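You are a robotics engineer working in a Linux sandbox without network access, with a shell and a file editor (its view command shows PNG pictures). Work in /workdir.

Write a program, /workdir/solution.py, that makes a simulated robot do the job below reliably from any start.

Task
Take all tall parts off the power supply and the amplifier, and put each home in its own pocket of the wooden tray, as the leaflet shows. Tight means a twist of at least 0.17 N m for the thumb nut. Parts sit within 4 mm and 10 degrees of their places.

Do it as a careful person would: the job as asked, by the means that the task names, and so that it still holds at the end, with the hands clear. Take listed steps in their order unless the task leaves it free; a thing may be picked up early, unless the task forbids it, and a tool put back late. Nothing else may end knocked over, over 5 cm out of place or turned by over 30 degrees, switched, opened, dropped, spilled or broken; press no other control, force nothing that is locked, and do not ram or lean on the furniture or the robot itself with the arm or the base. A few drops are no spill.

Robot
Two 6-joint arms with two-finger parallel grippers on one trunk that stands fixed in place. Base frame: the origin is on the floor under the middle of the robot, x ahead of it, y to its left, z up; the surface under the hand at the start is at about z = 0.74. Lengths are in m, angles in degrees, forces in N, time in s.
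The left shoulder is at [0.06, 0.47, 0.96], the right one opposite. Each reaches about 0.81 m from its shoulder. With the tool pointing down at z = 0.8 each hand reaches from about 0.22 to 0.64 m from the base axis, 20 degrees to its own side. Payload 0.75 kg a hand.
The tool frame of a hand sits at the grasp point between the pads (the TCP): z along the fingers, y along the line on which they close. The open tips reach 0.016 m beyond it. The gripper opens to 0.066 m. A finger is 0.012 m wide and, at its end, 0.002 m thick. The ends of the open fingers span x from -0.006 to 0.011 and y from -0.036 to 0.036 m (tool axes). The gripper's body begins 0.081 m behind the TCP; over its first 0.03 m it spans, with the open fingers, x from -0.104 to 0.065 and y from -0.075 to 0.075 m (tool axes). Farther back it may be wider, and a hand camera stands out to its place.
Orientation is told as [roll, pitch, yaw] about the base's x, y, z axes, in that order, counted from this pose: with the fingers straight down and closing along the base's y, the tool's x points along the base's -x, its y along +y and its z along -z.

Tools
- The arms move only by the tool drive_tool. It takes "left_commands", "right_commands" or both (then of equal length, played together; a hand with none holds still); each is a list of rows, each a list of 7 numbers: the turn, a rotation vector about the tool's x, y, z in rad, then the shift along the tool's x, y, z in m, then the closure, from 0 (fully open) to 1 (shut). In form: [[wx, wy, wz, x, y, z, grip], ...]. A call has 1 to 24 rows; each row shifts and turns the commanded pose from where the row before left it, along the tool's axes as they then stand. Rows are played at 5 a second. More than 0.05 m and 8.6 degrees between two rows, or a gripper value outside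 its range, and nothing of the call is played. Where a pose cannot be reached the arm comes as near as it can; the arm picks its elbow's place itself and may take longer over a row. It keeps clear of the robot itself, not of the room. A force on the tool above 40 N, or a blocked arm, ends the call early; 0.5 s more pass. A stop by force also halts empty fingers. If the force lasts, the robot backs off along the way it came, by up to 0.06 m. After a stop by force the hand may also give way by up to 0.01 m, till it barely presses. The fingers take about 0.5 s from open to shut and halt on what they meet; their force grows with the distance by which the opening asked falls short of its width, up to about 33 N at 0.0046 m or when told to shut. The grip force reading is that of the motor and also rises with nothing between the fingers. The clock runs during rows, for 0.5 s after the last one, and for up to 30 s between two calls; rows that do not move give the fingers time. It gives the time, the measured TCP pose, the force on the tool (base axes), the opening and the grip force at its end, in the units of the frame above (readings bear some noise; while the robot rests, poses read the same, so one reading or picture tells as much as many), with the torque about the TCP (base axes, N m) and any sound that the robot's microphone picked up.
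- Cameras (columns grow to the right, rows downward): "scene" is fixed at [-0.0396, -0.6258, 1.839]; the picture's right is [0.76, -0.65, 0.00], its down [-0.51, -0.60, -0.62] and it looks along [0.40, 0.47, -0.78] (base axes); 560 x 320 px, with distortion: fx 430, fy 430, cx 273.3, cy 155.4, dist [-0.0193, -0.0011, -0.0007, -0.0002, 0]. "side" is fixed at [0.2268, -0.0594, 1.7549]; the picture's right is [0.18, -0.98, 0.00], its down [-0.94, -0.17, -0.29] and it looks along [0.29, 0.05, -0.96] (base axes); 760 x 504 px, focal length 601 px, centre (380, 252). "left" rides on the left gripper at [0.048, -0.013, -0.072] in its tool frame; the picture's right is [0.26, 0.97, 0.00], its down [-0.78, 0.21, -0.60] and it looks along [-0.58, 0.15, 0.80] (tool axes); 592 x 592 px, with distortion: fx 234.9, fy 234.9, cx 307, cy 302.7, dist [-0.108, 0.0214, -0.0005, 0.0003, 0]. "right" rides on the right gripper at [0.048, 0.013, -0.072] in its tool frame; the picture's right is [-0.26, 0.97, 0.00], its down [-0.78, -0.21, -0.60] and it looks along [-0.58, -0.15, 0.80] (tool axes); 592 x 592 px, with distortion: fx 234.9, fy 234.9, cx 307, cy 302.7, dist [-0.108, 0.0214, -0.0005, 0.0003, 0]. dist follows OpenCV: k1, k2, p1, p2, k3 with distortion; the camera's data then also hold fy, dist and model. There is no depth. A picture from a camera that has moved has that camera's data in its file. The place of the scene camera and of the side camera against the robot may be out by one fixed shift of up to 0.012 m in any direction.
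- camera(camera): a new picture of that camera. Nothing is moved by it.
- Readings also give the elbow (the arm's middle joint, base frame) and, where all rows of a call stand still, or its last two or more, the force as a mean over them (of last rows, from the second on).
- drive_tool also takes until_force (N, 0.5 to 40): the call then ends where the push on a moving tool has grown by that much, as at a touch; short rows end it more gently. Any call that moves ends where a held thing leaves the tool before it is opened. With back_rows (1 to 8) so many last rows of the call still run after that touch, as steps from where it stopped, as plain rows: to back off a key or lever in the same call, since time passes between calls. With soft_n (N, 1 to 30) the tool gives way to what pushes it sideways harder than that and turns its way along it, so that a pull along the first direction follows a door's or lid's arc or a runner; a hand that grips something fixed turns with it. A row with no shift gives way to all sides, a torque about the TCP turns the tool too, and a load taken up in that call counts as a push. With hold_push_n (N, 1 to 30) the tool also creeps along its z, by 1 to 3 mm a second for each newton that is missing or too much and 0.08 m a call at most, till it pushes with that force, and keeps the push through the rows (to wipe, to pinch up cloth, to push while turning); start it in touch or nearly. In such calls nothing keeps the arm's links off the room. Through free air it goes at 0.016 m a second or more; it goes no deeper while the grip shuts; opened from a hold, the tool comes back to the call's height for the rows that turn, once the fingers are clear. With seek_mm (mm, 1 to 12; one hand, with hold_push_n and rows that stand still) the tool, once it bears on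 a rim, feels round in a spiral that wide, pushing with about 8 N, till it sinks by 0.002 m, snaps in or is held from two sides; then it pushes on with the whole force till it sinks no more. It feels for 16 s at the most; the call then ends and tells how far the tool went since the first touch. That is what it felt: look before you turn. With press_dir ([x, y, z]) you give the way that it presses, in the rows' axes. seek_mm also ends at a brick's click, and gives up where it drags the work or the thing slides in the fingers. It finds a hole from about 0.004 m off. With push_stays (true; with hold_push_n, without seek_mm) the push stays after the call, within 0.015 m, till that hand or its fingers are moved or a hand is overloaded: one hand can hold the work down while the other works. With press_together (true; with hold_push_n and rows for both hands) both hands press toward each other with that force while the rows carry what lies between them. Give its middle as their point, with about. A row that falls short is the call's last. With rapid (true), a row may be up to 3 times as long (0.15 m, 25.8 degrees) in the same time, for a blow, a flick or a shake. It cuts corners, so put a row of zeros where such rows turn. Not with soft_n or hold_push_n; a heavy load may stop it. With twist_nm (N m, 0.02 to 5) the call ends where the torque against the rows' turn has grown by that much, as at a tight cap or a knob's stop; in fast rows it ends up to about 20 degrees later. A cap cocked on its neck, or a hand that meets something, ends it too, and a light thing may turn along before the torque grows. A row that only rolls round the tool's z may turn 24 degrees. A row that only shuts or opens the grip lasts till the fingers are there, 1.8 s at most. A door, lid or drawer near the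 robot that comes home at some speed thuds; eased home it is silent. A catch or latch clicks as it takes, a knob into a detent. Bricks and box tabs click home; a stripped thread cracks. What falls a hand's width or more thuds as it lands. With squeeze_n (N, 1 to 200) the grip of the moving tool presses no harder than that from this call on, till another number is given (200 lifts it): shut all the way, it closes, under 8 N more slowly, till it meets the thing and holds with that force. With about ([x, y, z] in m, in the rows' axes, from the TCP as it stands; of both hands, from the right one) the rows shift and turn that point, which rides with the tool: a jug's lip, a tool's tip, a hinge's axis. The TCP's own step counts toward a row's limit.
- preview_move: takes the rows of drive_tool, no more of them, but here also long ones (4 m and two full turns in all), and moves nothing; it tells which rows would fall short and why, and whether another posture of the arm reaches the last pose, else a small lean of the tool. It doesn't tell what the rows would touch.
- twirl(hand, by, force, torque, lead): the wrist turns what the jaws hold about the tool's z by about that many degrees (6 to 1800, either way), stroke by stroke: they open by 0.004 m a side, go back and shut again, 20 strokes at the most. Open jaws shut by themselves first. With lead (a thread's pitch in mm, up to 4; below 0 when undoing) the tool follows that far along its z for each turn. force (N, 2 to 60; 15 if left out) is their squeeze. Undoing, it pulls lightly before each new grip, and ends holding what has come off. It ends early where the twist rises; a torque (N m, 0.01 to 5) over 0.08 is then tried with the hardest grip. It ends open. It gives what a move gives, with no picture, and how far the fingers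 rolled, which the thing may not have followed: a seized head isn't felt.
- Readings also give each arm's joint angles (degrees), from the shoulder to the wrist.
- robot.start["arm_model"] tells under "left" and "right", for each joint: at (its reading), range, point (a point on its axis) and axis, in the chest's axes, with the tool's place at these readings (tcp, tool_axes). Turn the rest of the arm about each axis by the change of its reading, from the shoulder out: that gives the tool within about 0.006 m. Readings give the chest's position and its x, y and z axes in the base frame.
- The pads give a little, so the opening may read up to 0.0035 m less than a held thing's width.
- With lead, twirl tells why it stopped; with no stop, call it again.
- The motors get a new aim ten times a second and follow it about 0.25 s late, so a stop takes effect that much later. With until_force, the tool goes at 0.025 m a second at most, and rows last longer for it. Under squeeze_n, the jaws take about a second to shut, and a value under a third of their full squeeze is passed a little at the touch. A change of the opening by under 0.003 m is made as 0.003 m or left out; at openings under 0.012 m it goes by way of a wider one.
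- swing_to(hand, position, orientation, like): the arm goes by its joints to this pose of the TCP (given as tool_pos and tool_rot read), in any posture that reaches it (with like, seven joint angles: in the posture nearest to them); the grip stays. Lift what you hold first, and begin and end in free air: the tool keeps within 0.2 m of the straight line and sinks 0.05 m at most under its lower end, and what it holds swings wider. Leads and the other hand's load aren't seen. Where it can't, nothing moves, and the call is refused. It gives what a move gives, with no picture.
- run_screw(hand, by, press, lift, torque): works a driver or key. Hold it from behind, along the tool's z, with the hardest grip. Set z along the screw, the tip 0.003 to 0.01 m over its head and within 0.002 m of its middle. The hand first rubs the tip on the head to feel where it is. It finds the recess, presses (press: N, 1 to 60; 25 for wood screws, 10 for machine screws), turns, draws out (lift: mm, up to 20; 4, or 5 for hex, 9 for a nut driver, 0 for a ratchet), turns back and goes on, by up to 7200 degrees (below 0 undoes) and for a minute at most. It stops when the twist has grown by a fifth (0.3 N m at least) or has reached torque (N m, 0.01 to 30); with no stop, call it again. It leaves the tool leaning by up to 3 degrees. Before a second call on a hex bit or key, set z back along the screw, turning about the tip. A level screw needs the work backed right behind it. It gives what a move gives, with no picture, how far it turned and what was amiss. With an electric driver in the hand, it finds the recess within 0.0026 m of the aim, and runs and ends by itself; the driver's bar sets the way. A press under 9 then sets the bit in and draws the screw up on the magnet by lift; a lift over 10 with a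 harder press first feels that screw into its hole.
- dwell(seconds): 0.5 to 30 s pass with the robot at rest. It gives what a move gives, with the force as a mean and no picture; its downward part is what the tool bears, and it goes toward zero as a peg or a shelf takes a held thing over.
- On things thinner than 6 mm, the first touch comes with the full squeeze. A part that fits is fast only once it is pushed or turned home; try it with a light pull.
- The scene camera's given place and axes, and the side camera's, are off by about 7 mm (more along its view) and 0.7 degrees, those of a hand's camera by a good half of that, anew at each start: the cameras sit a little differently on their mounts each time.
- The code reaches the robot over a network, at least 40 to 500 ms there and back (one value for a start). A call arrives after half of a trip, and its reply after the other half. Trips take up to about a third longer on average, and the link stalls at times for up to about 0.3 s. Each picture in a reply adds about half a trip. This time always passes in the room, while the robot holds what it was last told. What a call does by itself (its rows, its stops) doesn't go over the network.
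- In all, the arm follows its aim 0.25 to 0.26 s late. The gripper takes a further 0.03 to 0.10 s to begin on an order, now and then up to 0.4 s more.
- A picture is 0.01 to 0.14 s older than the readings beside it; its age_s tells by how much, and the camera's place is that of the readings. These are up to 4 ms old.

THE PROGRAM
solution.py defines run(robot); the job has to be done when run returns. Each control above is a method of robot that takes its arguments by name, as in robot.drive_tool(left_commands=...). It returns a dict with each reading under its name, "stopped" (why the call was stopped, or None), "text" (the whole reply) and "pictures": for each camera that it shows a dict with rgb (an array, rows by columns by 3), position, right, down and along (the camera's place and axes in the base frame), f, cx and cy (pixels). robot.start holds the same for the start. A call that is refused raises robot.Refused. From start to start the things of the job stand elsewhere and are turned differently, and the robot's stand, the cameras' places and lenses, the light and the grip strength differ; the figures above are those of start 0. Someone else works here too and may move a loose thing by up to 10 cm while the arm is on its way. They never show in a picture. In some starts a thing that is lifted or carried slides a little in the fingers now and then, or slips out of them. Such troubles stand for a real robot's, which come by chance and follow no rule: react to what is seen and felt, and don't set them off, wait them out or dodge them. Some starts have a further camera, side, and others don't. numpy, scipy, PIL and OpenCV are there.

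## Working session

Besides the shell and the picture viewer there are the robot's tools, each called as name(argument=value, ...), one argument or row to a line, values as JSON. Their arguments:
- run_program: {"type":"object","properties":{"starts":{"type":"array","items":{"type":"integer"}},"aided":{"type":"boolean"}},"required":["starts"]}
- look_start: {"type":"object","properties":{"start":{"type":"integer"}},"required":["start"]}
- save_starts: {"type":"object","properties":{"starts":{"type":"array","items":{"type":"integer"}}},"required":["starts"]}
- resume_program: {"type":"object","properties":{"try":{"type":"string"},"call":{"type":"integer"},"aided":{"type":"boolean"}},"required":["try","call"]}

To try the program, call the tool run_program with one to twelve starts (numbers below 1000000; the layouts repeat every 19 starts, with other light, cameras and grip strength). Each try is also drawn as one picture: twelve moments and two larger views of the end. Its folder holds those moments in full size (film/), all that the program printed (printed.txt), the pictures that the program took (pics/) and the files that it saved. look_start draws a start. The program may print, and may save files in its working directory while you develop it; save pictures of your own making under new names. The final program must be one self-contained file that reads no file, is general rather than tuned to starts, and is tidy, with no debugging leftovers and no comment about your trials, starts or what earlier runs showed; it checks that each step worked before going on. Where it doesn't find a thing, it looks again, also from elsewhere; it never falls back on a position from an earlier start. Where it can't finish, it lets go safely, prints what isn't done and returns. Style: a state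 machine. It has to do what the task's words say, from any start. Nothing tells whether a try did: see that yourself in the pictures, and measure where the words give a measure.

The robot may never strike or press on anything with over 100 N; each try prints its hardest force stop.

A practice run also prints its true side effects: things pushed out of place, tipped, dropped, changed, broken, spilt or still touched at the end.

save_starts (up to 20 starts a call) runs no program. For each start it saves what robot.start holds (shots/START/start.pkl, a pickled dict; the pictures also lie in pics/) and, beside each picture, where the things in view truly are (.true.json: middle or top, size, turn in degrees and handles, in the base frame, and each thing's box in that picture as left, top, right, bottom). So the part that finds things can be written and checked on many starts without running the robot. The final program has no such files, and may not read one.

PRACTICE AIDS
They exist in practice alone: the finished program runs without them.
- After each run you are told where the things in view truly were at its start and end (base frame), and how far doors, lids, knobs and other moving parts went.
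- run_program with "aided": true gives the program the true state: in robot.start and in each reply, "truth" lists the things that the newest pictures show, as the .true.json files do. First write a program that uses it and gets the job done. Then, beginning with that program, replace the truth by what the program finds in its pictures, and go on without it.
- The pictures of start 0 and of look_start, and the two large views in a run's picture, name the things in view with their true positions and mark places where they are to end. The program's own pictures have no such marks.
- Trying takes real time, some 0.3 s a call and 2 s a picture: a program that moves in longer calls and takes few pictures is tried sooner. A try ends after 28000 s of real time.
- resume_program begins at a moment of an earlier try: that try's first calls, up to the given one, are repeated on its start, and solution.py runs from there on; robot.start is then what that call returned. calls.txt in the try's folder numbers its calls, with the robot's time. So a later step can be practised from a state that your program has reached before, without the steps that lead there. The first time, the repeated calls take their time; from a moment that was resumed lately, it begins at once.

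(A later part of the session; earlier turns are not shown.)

```bash
cd /workdir; ls; wc -l src/*; cat src/a_geometry.py src/b_models.py
```

```text
__pycache__
armfit.py
ba_arm.py
ba_board.py
ba_finger.py
ba_tray.py
board.pkl
build.py
cal0.pkl
cal0.py
cal1.pkl
cases
close.pkl
dev.py
e.py
ed.py
fit0.pkl
fit0.py
fitshape.py
fric.py
geo.py
lag.pkl
lg.sh
lib.py
mk_views.py
pics
plot.py
runs
rv.py
shots
show.py
solution.py
src
src_012
src_016
start0
t.py
t2.py
t_cal.py
t_clue.py
t_find.py
t_lag.py
t_long.py
t_nov.py
t_nut.py
t_nut2.py
t_plan.py
t_shape.py
t_shape2.py
t_sup.py
t_tau.py
t_tau2.py
tau.pkl
trace.py
tray.pkl
v
views.pkl
x1.py
x2.py
x3.py
x4.py
x5.py
x6.py
xcover.py
xdev.py
xdrop.py
xlib.py
   214 src/a_geometry.py
   415 src/b_models.py
   426 src/c_vision.py
   162 src/d_arm.py
   181 src/e_bench.py
   187 src/f_plan.py
   301 src/g_work.py
   344 src/h_states.py
  2230 total
"""Strips the power supply and the amplifier and sorts their tall parts into the tray.

The arms' readings are some millimetres and degrees off, so the program first calibrates
each arm against what its camera sees (fingers, tray, boards) and then works in that
corrected frame.  Every part is carried by a planned grasp, directly or by way of a
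put-down that both hands reach, and is looked at before and after each step.
Lengths are in metres unless a table says millimetres; poses are 4 x 4 matrices.
"""
import enum
import functools
import itertools
import math
from dataclasses import dataclass

import cv2
import numpy as np
from scipy.spatial import ConvexHull
from scipy.spatial.transform import Rotation

MM = 0.001
DEG = math.pi / 180
UP = np.array([0.0, 0.0, 1.0])


# ---------------------------------------------------------------- geometry

def rot_x(a):
    c, s = math.cos(a), math.sin(a)
    return np.array([[1, 0, 0], [0, c, -s], [0, s, c]])


def rot_y(a):
    c, s = math.cos(a), math.sin(a)
    return np.array([[c, 0, s], [0, 1, 0], [-s, 0, c]])


def rot_z(a):
    c, s = math.cos(a), math.sin(a)
    return np.array([[c, -s, 0], [s, c, 0], [0, 0, 1]])


def rot_of(vector):
    return cv2.Rodrigues(np.asarray(vector, float))[0]


def rotvec_of(R):
    return Rotation.from_matrix(R).as_rotvec()


def pose(R=None, p=(0, 0, 0)):
    T = np.eye(4)
    if R is not None:
        T[:3, :3] = R
    T[:3, 3] = p
    return T


def flat_pose(x, y, z, yaw):
    return pose(rot_z(yaw), (x, y, z))


def inv(T):
    return pose(T[:3, :3].T, -T[:3, :3].T @ T[:3, 3])


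def apply(T, points):
    return points @ T[:3, :3].T + T[:3, 3]


def shifted(T, by):
    return pose(T[:3, :3], T[:3, 3] + by)


def raised(T, height):
    return shifted(T, UP * height)


def step_of(twist):
    """The small pose given by three shifts and a rotation vector."""
    return pose(rot_of(twist[3:]), twist[:3])


def twist_of(T):
    return np.r_[T[:3, 3], rotvec_of(T[:3, :3])]


def adjoint(T):
    """Carries a twist from T's own frame into the frame that T is given in."""
    R = T[:3, :3]
    return np.block([[R, np.cross(T[:3, 3], R.T).T], [np.zeros((3, 3)), R]])


def between(A, B, share):
    turn = rotvec_of(B[:3, :3] @ A[:3, :3].T)
    return pose(rot_of(turn * share) @ A[:3, :3], A[:3, 3] + (B[:3, 3] - A[:3, 3]) * share)


def gap_between(A, B):
    """Distance and angle between two poses."""
    cosine = (np.sum(A[:3, :3] * B[:3, :3]) - 1) / 2
    return np.linalg.norm(A[:3, 3] - B[:3, 3]), math.acos(min(1.0, max(-1.0, cosine)))


def yaw_of(T):
    return math.atan2(T[1, 0], T[0, 0])


def tilt_of(T):
    return math.acos(min(1.0, max(-1.0, T[2, 2])))


def wrapped(angle, period=2 * math.pi):
    return (angle + period / 2) % period - period / 2


def unit(v):
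    return v / (np.linalg.norm(v, axis=-1, keepdims=True) + 1e-12)


FINGERS_DOWN = np.diag([-1.0, 1.0, -1.0])


def tool_rotation(yaw, lean):
    """Fingers down, their tips leaning toward the heading yaw; they close level."""
    return rot_z(yaw) @ rot_y(-lean) @ FINGERS_DOWN


class Convex:
    """A convex body, for hiding edges and for keeping clear of things."""

    def __init__(self, points):
        hull = ConvexHull(points)
        self.corners = np.asarray(points, float)[hull.vertices]
        planes = hull.equations[np.unique(hull.equations.round(5), axis=0, return_index=True)[1]]
        self.normals, self.offsets = planes[:, :3], planes[:, 3]

    def distance(self, points):
        """A lower bound of each point's distance; below zero inside."""
        return (points @ self.normals.T + self.offsets).max(-1)

    def hides(self, eye, points, margin):
        """Which points have this body, grown by the margin, between them and the eye."""
        at_eye = self.normals @ eye + self.offsets - margin
        rate = (points - eye) @ self.normals.T
        rate[np.abs(rate) < 1e-12] = 1e-12
        crossing = -at_eye / rate
        enter = np.where(rate < 0, crossing, 0).max(1)
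        leave = np.where(rate > 0, crossing, 1).min(1)
        return enter < leave


# ---------------------------------------------------------------- arm kinematics

HANDS = ("left", "right")
SIDE = {"left": 1, "right": -1}
OTHER = {"left": "right", "right": "left"}
UPPER_ARM = np.array([0.05955, 0.0, 0.3])
FOREARM = 0.3
HAND_LENGTH = 0.1998
FULL_GAP = 0.066


def arm_frames(q):
    """Elbow, wrist and the rotations of forearm, wrist and tool, seen from the shoulder."""
    upper = rot_z(q[0]) @ rot_y(q[1])
    fore = upper @ rot_y(q[2])
    rolled = fore @ rot_z(q[3])
    elbow = upper @ UPPER_ARM
    return elbow, elbow + fore[:, 2] * FOREARM, fore, rolled, rolled @ rot_y(q[4]) @ rot_z(q[5])


def forward(q):
    _, wrist, _, _, R = arm_frames(q)
    return pose(R, wrist + R[:, 2] * HAND_LENGTH)


def backward(T):
    """Joint angles (waist, shoulder, elbow, roll, pitch, spin) with the elbow up, for one pose or many."""
    wx, wy, wz = np.moveaxis(T[..., :3, 3] - T[..., :3, 2] * HAND_LENGTH, -1, 0)
    upper, crook = np.linalg.norm(UPPER_ARM), math.atan2(UPPER_ARM[0], UPPER_ARM[2])
    bend = np.arccos(np.clip((wx ** 2 + wy ** 2 + wz ** 2 - upper ** 2 - FOREARM ** 2) / (2 * upper * FOREARM),
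                             -1, 0.998))
    slope = np.arctan2(np.hypot(wx, wy), wz) - np.arctan2(FOREARM * np.sin(bend), upper + FOREARM * np.cos(bend))
    waist = np.arctan2(wy, wx)
    rx, ry, rz = np.moveaxis(T[..., :3, :3], (-2, -1), (0, 1))
    outward, y = np.cos(waist) * rx + np.sin(waist) * ry, np.cos(waist) * ry - np.sin(waist) * rx
    c, s = np.cos(slope + bend), np.sin(slope + bend)
    x, z = c * outward - s * rz, s * outward + c * rz
    return np.stack([waist, slope - crook, bend + crook, np.arctan2(y[2], x[2]),
                     np.arccos(np.clip(z[2], -1, 1)), np.arctan2(z[1], -z[0])], -1)


def gravity_torques(q):
    """About what the arm's own weight puts on each joint, in N m."""
    elbow, wrist, fore, rolled, R = arm_frames(q)
    hand = 0.8 * (R[:, 2] * 0.09 - R[:, 0] * 0.015)
    beyond_elbow = hand + 1.15 * (wrist - elbow)
    beyond_shoulder = beyond_elbow + 2.06 * elbow

    def about(moment, axis):
        return 9.81 * (moment[0] * axis[1] - moment[1] * axis[0])

    return np.array([0, about(beyond_shoulder, fore[:, 1]), about(beyond_elbow, fore[:, 1]),
                     about(hand, fore[:, 2]), about(hand, rolled[:, 1]), 0])


def camera_mount(hand):
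    """Where the hand's camera is meant to sit in the tool frame."""
    s = SIDE[hand]
    along = unit(np.array([-0.576, 0.153 * s, 0.803]))
    right = unit(np.array([along[1], -along[0], 0]))
    return pose(np.c_[right, np.cross(along, right), along], (0.048, -0.013 * s, -0.072))


# ---------------------------------------------------------------- shapes of things

@dataclass
class Edges:
    """Sample points on edges.  sense is +1 where the side that 'out' points to is the
    lighter one, -1 where it is the darker one and 0 where that isn't known."""
    at: np.ndarray
    along: np.ndarray
    out: np.ndarray
    sense: np.ndarray

    def __len__(self):
        return len(self.at)

    def __getitem__(self, which):
        return Edges(self.at[which], self.along[which], self.out[which], self.sense[which])


def joined(edges):
    return Edges(*(np.concatenate([getattr(e, name) for e in edges])
                   for name in ("at", "along", "out", "sense")))


def line_edge(a, b, out, sense, step):
    """Ends and step in millimetres, as in all the shapes below."""
    a, b = np.array(a, float), np.array(b, float)
    n = max(1, round(np.linalg.norm(b - a) / step))
    share = (np.arange(n)[:, None] + 0.5) / n
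    return Edges((a + (b - a) * share) * MM, np.tile(unit(b - a), (n, 1)),
                 np.tile(unit(np.array(out, float)), (n, 1)), np.full(n, sense))


def rectangle_edge(x, y, width, depth, z, sense, step):
    corners = [(x + a * width / 2, y + b * depth / 2, z) for a, b in ((1, -1), (1, 1), (-1, 1), (-1, -1))]
    outs = ((1, 0, 0), (0, 1, 0), (-1, 0, 0), (0, -1, 0))
    return joined([line_edge(corners[i], corners[(i + 1) % 4], outs[i], sense, step) for i in range(4)])


def radials(n):
    angle = (np.arange(n) + 0.5) * 2 * math.pi / n
    return np.c_[np.cos(angle), np.sin(angle), np.zeros(n)]


def circle_edge(x, y, radius, z, sense, step):
    out = radials(max(8, round(2 * math.pi * radius / step)))
    return Edges((out * radius + (x, y, z)) * MM, np.cross(UP, out), out, np.full(len(out), sense))


def box_corners(xs, ys, zs):
    return np.array(list(itertools.product(xs, ys, zs)), float) * MM


class Box:
    """A combed box has fins, so that its edges along y don't show."""

    def __init__(self, width, depth, low, high, x=0, y=0, combed=False):
        self.ways = (0, 2) if combed else (0, 1, 2)
        self.middle = np.array([x, y, (low + high) / 2])
        self.half = np.array([width, depth, high - low]) / 2
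        self.body = Convex(box_corners(*np.c_[self.middle - self.half, self.middle + self.half]))

    def edges(self, eye, step):
        found, axes = [], np.eye(3)
        for k, a, b in itertools.product(self.ways, (1, -1), (1, -1)):
            u, v, w = axes[(k + 1) % 3] * a, axes[(k + 2) % 3] * b, axes[k] * self.half
            middle = self.middle + (u + v) * self.half
            if max((eye / MM - middle) @ u, (eye / MM - middle) @ v) > 0:
                found.append(line_edge(middle - w, middle + w, u + v, 0, step))
        return found


class Cylinder:
    def __init__(self, radius, low, high, x=0, y=0):
        self.radius, self.low, self.high, self.axis = radius, low, high, np.array([x, y, 0])
        ring = radials(16) * radius + self.axis
        self.body = Convex(np.r_[ring + UP * low, ring + UP * high] * MM)

    def edges(self, eye, step):
        found = []
        for z, face in ((self.low, -1), (self.high, 1)):
            rim = circle_edge(*self.axis[:2], self.radius, z, 0, step)
            found.append(rim[(((eye - rim.at) * rim.out).sum(1) > 0) | ((eye[2] / MM - z) * face > 0)])
        x, y, _ = eye / MM - self.axis
        if math.hypot(x, y) > self.radius:
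            for s in (1, -1):
                out = rot_z(math.atan2(y, x) + s * math.acos(self.radius / math.hypot(x, y)))[:, 0]
                foot = self.axis + out * self.radius
                found.append(line_edge(foot + UP * self.low, foot + UP * self.high, out, 0, step))
        return found


class Ring:
    """A torus that lies flat; its tube is oval."""

    def __init__(self, outer, inner, height):
        self.radius, self.tube = (outer + inner) / 2, (outer - inner) / 2
        self.middle, self.stretch = UP * height / 2, np.array([1, 1, height / 2 / self.tube])
        self.body = Convex(np.concatenate([
            radials(16) * (self.radius + self.tube * math.cos(a)) + self.middle * (1 + math.sin(a))
            for a in np.array([-90, -45, 0, 45, 90]) * DEG]) * MM)

    def edges(self, eye, step):
        found, eye_rounded = [], (eye / MM - self.middle) / self.stretch
        for side in (1, -1) if abs(unit(eye / MM - self.middle)[2]) > 0.75 else (1,):
            radial = radials(round(2 * math.pi * (self.radius + side * self.tube) / step))
            a, b = radial @ eye_rounded - self.radius, eye_rounded[2]
            angle = np.arctan2(b, a) - side * np.sign(b) * np.arccos(np.minimum(1, self.tube / np.hypot(a, b)))
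            out = radial * np.cos(angle)[:, None] + UP * np.sin(angle)[:, None]
            at, out = (radial * self.radius + out * self.tube) * self.stretch + self.middle, unit(out / self.stretch)
            found.append(Edges(at * MM, unit(np.cross(out, eye / MM - at)), out, np.zeros(len(at), int)))
        return found


EDGE_STEP = 2.0


class Shape:
    """A rigid thing: solids, and marks that are seen on them from above and from below."""

    def __init__(self, solids=(), above=(), below=()):
        self.solids = solids
        self.marks = [(joined(marks), side) for marks, side in ((above, 1), (below, -1)) if marks]
        self.bodies = [solid.body for solid in solids]

    def edges(self, eye):
        found = [marks[(eye[2] - marks.at[:, 2]) * side > 0] for marks, side in self.marks]
        for solid in self.solids:
            own = joined(solid.edges(eye, EDGE_STEP))
            for body in self.bodies:
                if body is not solid.body:
                    own = own[~body.hides(eye, own.at, -0.2 * MM)]
            found.append(own)
        return joined(found)


class Outline:
    """Edges that look the same from everywhere."""

    def __init__(self, edges):
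        self.lines = joined(edges)

    def edges(self, eye):
        return self.lines


def finger_shape(gap):
    """The outline of both fingers in the tool frame."""
    lines = (((8.09, 2.74, 14), (13.93, 15.08, -15), (1, 1, 0)),
             ((-2.97, 0.23, 12), (-25.19, 6.4, -48), (-1, -1, 0)),
             ((6, -0.07, 15.1), (-1.5, -0.07, 15.1), (0, -1, 1)))
    half = np.array([0, gap / MM / 2, 0])
    return Outline([line_edge((a + half) * flip, (b + half) * flip, out * flip, 1, 2.0)
                    for a, b, out in lines for flip in np.array([(1, 1, 1), (1, -1, 1)])])


# A finger in slices from its tip back: z, the span in x, the span in y beyond the half gap.
FINGER_SLICES = ((15.6, (-2, 8), (0, 2.4)), (-15, (-13, 14), (3, 15.1)), (-40, (-22.5, 21), (5.5, 26)),
                 (-52, (-26, 27.5), (6.5, 26)), (-81, (-25, 22), (7, 26)))
FINGER_BODIES = {s: [Convex(np.concatenate([box_corners(xs, np.array(ys) * s, [z]) for z, xs, ys in pair]))
                     for pair in (FINGER_SLICES[:3], FINGER_SLICES[2:])] for s in (1, -1)}
FINGER_TIP = np.array([3, 0, 15.6]) * MM

TABLE_Z = 0.74
TRAY_SIZE = (440, 160, 12)
TRAY_Z = TABLE_Z + TRAY_SIZE[2] * MM
POCKET_DEPTH = 6 * MM
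BOARD_Z = TABLE_Z + 6.6 * MM

# Pockets in the tray's frame (x along it from the copper end, y away from the labels).
POCKETS = {
    "transformer": [(-186, 35.5, 44, 37)],
    "choke": [(-132, 35.6, 33, 27), (-84, 35.6, 33, 27)],
    "wide coil": [(-186, -26.3, 49.2, 49.2)],
    "narrow coil": [(-132, -26.2, 37.3, 37.3), (-84, -26.2, 37.3, 37.3)],
    "cover": [(-20, 43.8, 57, 51)],
    "nut": [(-20, -6.1, 18, 18), (-20, -43, 18, 18)],
    "brace": [(39, 8, 21, 123)],
    "long block": [(80, 8, 21, 59), (118, 8, 21, 59)],
    "fat capacitor": [(158, 44, 25, 25), (158, 3, 25, 25)],
    "short block": [(158, -40, 19, 23)],
    "slim capacitor": [(196, 30, 16, 16), (196, -14, 16, 16)],
}
ALL_POCKETS = [pocket for pockets in POCKETS.values() for pocket in pockets]


class TrayTop:
    """Hides what lies behind a pocket's rim."""

    @staticmethod
    def hides(eye, points, margin):
        crossing = (points + (eye - points) * points[:, 2:] / (points[:, 2:] - eye[2]))[:, :2] / MM
        pockets = np.array(ALL_POCKETS)
        through = (np.abs(crossing[:, None] - pockets[:, :2]) < pockets[:, 2:] / 2).all(2).any(1)
        sunk = (points[:, 2] < -margin) & (points[:, 2] > TABLE_Z - TRAY_Z - 2 * MM)
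        return sunk & ~through & (np.abs(crossing) < np.array(TRAY_SIZE[:2]) / 2).all(1)


# The flat chips of each board, which serve as landmarks.
CHIPS = {
    "supply": [(6.7, 75.2, 25.7, 26.4), (-21.5, 75.4, 13.3, 6.9), (53.7, 39.5, 10.1, 5.2), (8.5, 7.7, 13.6, 6.5),
               (35.5, -30.6, 13.5, 4.4), (61.7, -50.2, 12.1, 4.7), (-26.7, -68.1, 16.3, 6.0),
               (17.8, -67.3, 18.7, 18.7), (15.5, -88.7, 13.7, 5.8)],
    "amplifier": [(-27.0, 60.5, 16.3, 8.1), (30.3, 65.4, 15.3, 6.9), (-26.5, 37.2, 22.1, 22.5), (7.2, 43.5, 17.3, 6.9),
                  (43.4, 11.9, 15.5, 7.0), (-26.8, -6.4, 8.9, 5.6), (14.4, -7.3, 10.0, 5.3),
                  (-27.1, -40.8, 12.6, 4.5), (-9.6, -79.0, 24.2, 24.1)],
}
BOARD_SIZE = (163, 203)
BOARD_OF = {"left": "supply", "right": "amplifier"}


def board_shape(name):
    chips = [rectangle_edge(*chip, 1.2, 1, 2.5) for chip in CHIPS[name]]
    pads = [circle_edge(70.3 * a, 90 * b, 3.4, 0, -1, 2) for a in (1, -1) for b in (1, -1)]
    return Shape(above=chips + pads)


LANDMARKS = {
    "tray": Shape(above=[rectangle_edge(*pocket, 0, 1, 4.5) for pocket in ALL_POCKETS]),
    "supply": board_shape("supply"),
    "amplifier": board_shape("amplifier"),
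}
LANDMARK_Z = {"tray": TRAY_Z, "supply": BOARD_Z, "amplifier": BOARD_Z}
SLABS = [("tray", Box(*TRAY_SIZE[:2], -TRAY_SIZE[2], 0).body)] + [
    (board, Box(*size, -6.6, 1).body) for board in CHIPS for size in (BOARD_SIZE, (24, 248))]


def cooling_block(width, length, height, fins):
    fin, spine = 1.9, 2.0
    pitch = (length - fin) / (fins - 1)

    def comb(z):
        for k, s in itertools.product(range(fins - 1), (1, -1)):
            a, b = k * pitch + fin - length / 2, (k + 1) * pitch - length / 2
            yield line_edge((s * spine, a, z), (s * width / 2, a, z), (0, 1, 0), -1, 3.5)
            yield line_edge((s * spine, b, z), (s * width / 2, b, z), (0, -1, 0), -1, 3.5)
            yield line_edge((s * spine, a, z), (s * spine, b, z), (s, 0, 0), -1, 2.5)

    return Shape([Box(width, length, 0, height, combed=True)], list(comb(height)))


def capacitor(radius, height, vent):
    return Shape([Cylinder(radius, 0.6, height - 0.9)], [circle_edge(0, 0, vent, height + 0.2, -1, 1.5)])


def leads(width, depth, z):
    """Points and colours on the top of a bobbin: red leads at +y, a blue and a yellow one at -y, cream round them."""
    runs = (((-0.33, 0.4), (-0.1, 0.325), 1.3, (150, 50, 45)), ((0.2, 0.33), (0.34, 0.395), 1.3, (150, 50, 45)),
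            ((-0.34, -0.37), (-0.19, -0.31), 1.3, (60, 70, 110)), ((0.04, -0.3), (0.32, -0.37), 1.3, (200, 170, 70)),
            ((-0.15, 0.45), (0.15, 0.45), 0, (190, 180, 150)), ((-0.2, -0.44), (0.2, -0.44), 0, (190, 180, 150)))
    points = [(x * width, y * depth, z + rise) for a, b, rise, _ in runs for x, y in np.linspace(a, b, 4)]
    return np.array(points) * MM, np.repeat([run[3] for run in runs], 4, 0)


@dataclass(eq=False)
class Kind:
    """A sort of part and the leaflet's step that it belongs to.

    Each grip is (heading of the tool, width, height of the pinch), in degrees and millimetres, the best first.
    symmetry counts the turns about its axis that leave it the same, 0 if it is round.  A reversible part
    is the same upside down.  Where only colours tell its sides apart, paint holds these.
    clarity is the share of its edges that a picture usually shows.
    """
    name: str
    step: int
    shape: Shape
    grips: tuple
    symmetry: int
    clarity: float
    reversible: bool = False
    paint: tuple = None

    def corners(self):
        return Convex(np.concatenate([body.corners for body in self.shape.bodies])).corners

    def cloud(self):
        """Points all over it."""
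        points = []
        for body in self.shape.bodies:
            grid = np.array(list(itertools.product(*(np.linspace(a, b, 2 + int((b - a) / 0.009))
                                                     for a, b in zip(body.corners.min(0), body.corners.max(0))))))
            points += [body.corners, grid[body.distance(grid) < 1e-6]]
        return np.unique(np.concatenate(points).round(5), axis=0)

    def middle(self):
        return UP * self.corners[:, 2].max() / 2

    def radius(self):
        return np.linalg.norm(self.corners - self.middle, axis=1).max()

    def turns(self):
        count = self.symmetry or 24
        return np.array([pose(rot_z(2 * math.pi * k / count)) for k in range(count)])

    def shows(self, fit, share):
        return fit.count >= 25 and fit.support >= share * self.clarity

    def evidence(self, fit):
        return (fit.support - 0.4 * self.clarity) * math.sqrt(fit.count)

    def turned(self, T, R):
        """The pose turned about the part's middle and the base's axes."""
        return pose(R @ T[:3, :3], apply(T, self.middle) - R @ T[:3, :3] @ self.middle)

    def apart(self, A, B):
        """The distance between the middles of two poses, and the least angle that its symmetry leaves."""
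        cosine = A[:3, 2] @ B[:3, 2]
        if self.symmetry:
            cosine = (np.sum(A[:3, :3] @ self.turns[:, :3, :3] * B[:3, :3], (1, 2)).max() - 1) / 2
        return np.linalg.norm(apply(A, self.middle) - apply(B, self.middle)), math.acos(np.clip(cosine, -1, 1))

    def sides(self, by_outline=False):
        """The rotations in which it rests on a level floor, each with its symmetry about the vertical."""
        quarter = math.pi / 2
        symmetry = 2 if by_outline and self.paint else self.symmetry
        sides = [(np.eye(3), symmetry)]
        if not self.reversible and not (by_outline and self.paint):
            sides += [(rot_y(math.pi), symmetry)]
        if not self.reversible or by_outline:
            tipped = [rot_y(quarter), rot_x(quarter), rot_y(-quarter), rot_x(-quarter)][:(1, 4, 2)[symmetry]]
            sides += [(R, 2 if self.reversible or (by_outline and self.paint) else 1) for R in tipped]
        return sides

    def attitudes(self, step, sides):
        """Poses in which it rests on one of these sides, with its middle over the origin."""
        found = []
        for side, symmetry in sides:
            for yaw in np.arange(0, 2 * math.pi / symmetry - 1e-6, step) if symmetry else [0]:
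                R = rot_z(yaw) @ side
                found.append(pose(R, -np.r_[(R @ self.middle)[:2], (self.corners @ R[2]).min()]))
        return np.array(found)

    def levelled(self, T):
        """The pose turned onto the nearest side."""
        if self.symmetry:
            k = np.abs(T[2, :3]).argmax()
            up = T[:3, k] * np.sign(T[2, k])
        else:
            up = T[:3, 2] * np.sign(T[2, 2]) if abs(T[2, 2]) > 0.7 else unit(UP - T[:3, 2] * T[2, 2])
        return self.turned(T, rot_of(unit(np.cross(up, UP)) * math.acos(min(1.0, up[2]))))


# Within each step the low parts come first, since tall neighbours get in the hand's way.
KINDS = {kind.name: kind for kind in (
    Kind("nut", 2, Shape([Cylinder(7.5, 0, 8.6), Cylinder(12.4, 8.6, 17.5)], [circle_edge(0, 0, 3.2, 17.5, 1, 1.5)],
                         [circle_edge(0, 0, 3.2, 0, 1, 1.5)]), ((0, 25, 13), (0, 25, 10)), 0, 0.6),
    Kind("brace", 2, Shape([Box(18, 120, 0, 8)], [circle_edge(0, y, 3.6, 8, 0, 1.5) for y in (49.7, -49.7)]),
         ((90, 18, 6.5), (90, 18, 8)), 2, 0.6, reversible=True),
    Kind("cover", 2, Shape([Box(53, 47, 0, 43.4)], [rectangle_edge(x, y, 2.4, 12, 43.4, 1, 2.8)
                                                    for x in (-21, -14, 14, 21) for y in (-12, 12)]),
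         ((0, 48, 30), (90, 54, 30)), 2, 0.55),
    Kind("narrow coil", 3, Shape([Ring(16, 3.6, 13.9)]), ((0, 33, 8),), 0, 0.45, reversible=True),
    Kind("wide coil", 3, Shape([Ring(21.9, 5.3, 18)]), ((0, 45, 9.5),), 0, 0.45, reversible=True),
    Kind("choke", 3, Shape([Box(29.9, 11.6, 0, 25.9), Box(21, 24.2, 4, 22.6)]), ((90, 30, 16), (0, 24, 16)),
         1, 0.6, paint=leads(21, 24.2, 22.6)),
    Kind("transformer", 3, Shape([Box(40.8, 16.2, 0, 34.1), Box(28.6, 34.1, 4.5, 29.5)]), ((90, 41, 21), (0, 34, 21)),
         1, 0.6, paint=leads(28.6, 34.1, 29.5)),
    Kind("short block", 4, cooling_block(16, 20.2, 24, 4), ((90, 16, 16), (0, 20, 16)), 2, 0.6),
    Kind("slim capacitor", 4, capacitor(6.5, 25, 4.9), ((0, 13, 17),), 0, 0.6),
    Kind("long block", 4, cooling_block(18, 56.4, 34.1, 11), ((90, 18, 24), (0, 56, 24)), 2, 0.6),
    Kind("fat capacitor", 4, capacitor(11, 36, 8.2), ((0, 22, 25),), 0, 0.6),
)}

# What has to come off the supply before a part is free.
HELD_BY = {"brace": "nut", "transformer": "brace"}
STUD_TOP = 57
STUDS = [Cylinder(radius, 0, top, -38, y).body for radius, top in ((5.5, 42.4), (3, STUD_TOP)) for y in (50, -50)]

# Where the parts sit on their boards: kind, x, y and the height of the foot.
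SEATS = {
    "supply": [("nut", -38, 50, 50.4), ("nut", -38, -50, 50.4), ("brace", -38, 0, 42.4), ("wide coil", 45, 0, 0),
               ("choke", 45, 68, 0), ("choke", 45, -68, 0), ("transformer", -38, 0, 0)],
    "amplifier": [("narrow coil", -54, -68, 0), ("narrow coil", 54, -68, 0), ("slim capacitor", -54, -11, 0),
                  ("slim capacitor", 54, -11, 0), ("fat capacitor", 0, 16, 0), ("fat capacitor", 0, 70, 0),
                  ("short block", 0, -45, 0), ("long block", -54, 56, 0), ("long block", 54, 56, 0)],
}

# The leaflet leans back from its lower edge, which runs along y.
LEAFLET_CORNERS = [(0, -210, 6), (0, 210, 6), (148.5, 210, 266), (148.5, -210, 266)]
LEAFLET = Outline([line_edge(LEAFLET_CORNERS[i], LEAFLET_CORNERS[(i + 1) % 4], out, -1, 8)
                   for i, out in enumerate(((-0.5, 0, -1), (0, 1, 0), (0.5, 0, 1), (0, -1, 0)))])
LEAFLET_BODY = Convex(np.r_[np.array(LEAFLET_CORNERS) * MM, box_corners((0, 170), (-210, 210), [0])])


def outline_points(xs, ys, z, step):
    return rectangle_edge(np.mean(xs), np.mean(ys), xs[1] - xs[0], ys[1] - ys[0], z, 0, step).at


def finger_points():
    """Points on the finger on the +y side, with y counted from the half gap."""
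    slices = np.array([(z, *xs, *ys) for z, xs, ys in FINGER_SLICES[::-1]])
    points = []
    for z in (15.6, 12, 8, 3, -3, -9, -15, -23, -32, -42, -52, -66):
        x0, x1, y0, y1 = (np.interp(z, slices[:, 0], slices[:, k]) for k in (1, 2, 3, 4))
        points += [(x, y1, z) for x in np.linspace(x0, x1, 3 if z > -20 else 5)] + [(x0, y0, z), (x1, y0, z)]
    return np.array(points) * MM


FINGER_POINTS = finger_points()
BODY_POINTS = np.concatenate(
    [outline_points((-37, 37), (-75, 75), z, 12) for z in (-81, -111)]
    + [outline_points((-104, -45), (-25, 25), z, 12) for z in (-81, -125)]
    + [outline_points((40, 66), (-25, 25), z, 10) for z in (-68, -90)]
    + [outline_points((-45, 45), (-45, 45), z, 25) for z in (-160, -230)])


def both_fingers(gap):
    points = FINGER_POINTS + (0, gap / 2, 0)
    return np.r_[points, points * (1, -1, 1)]
```

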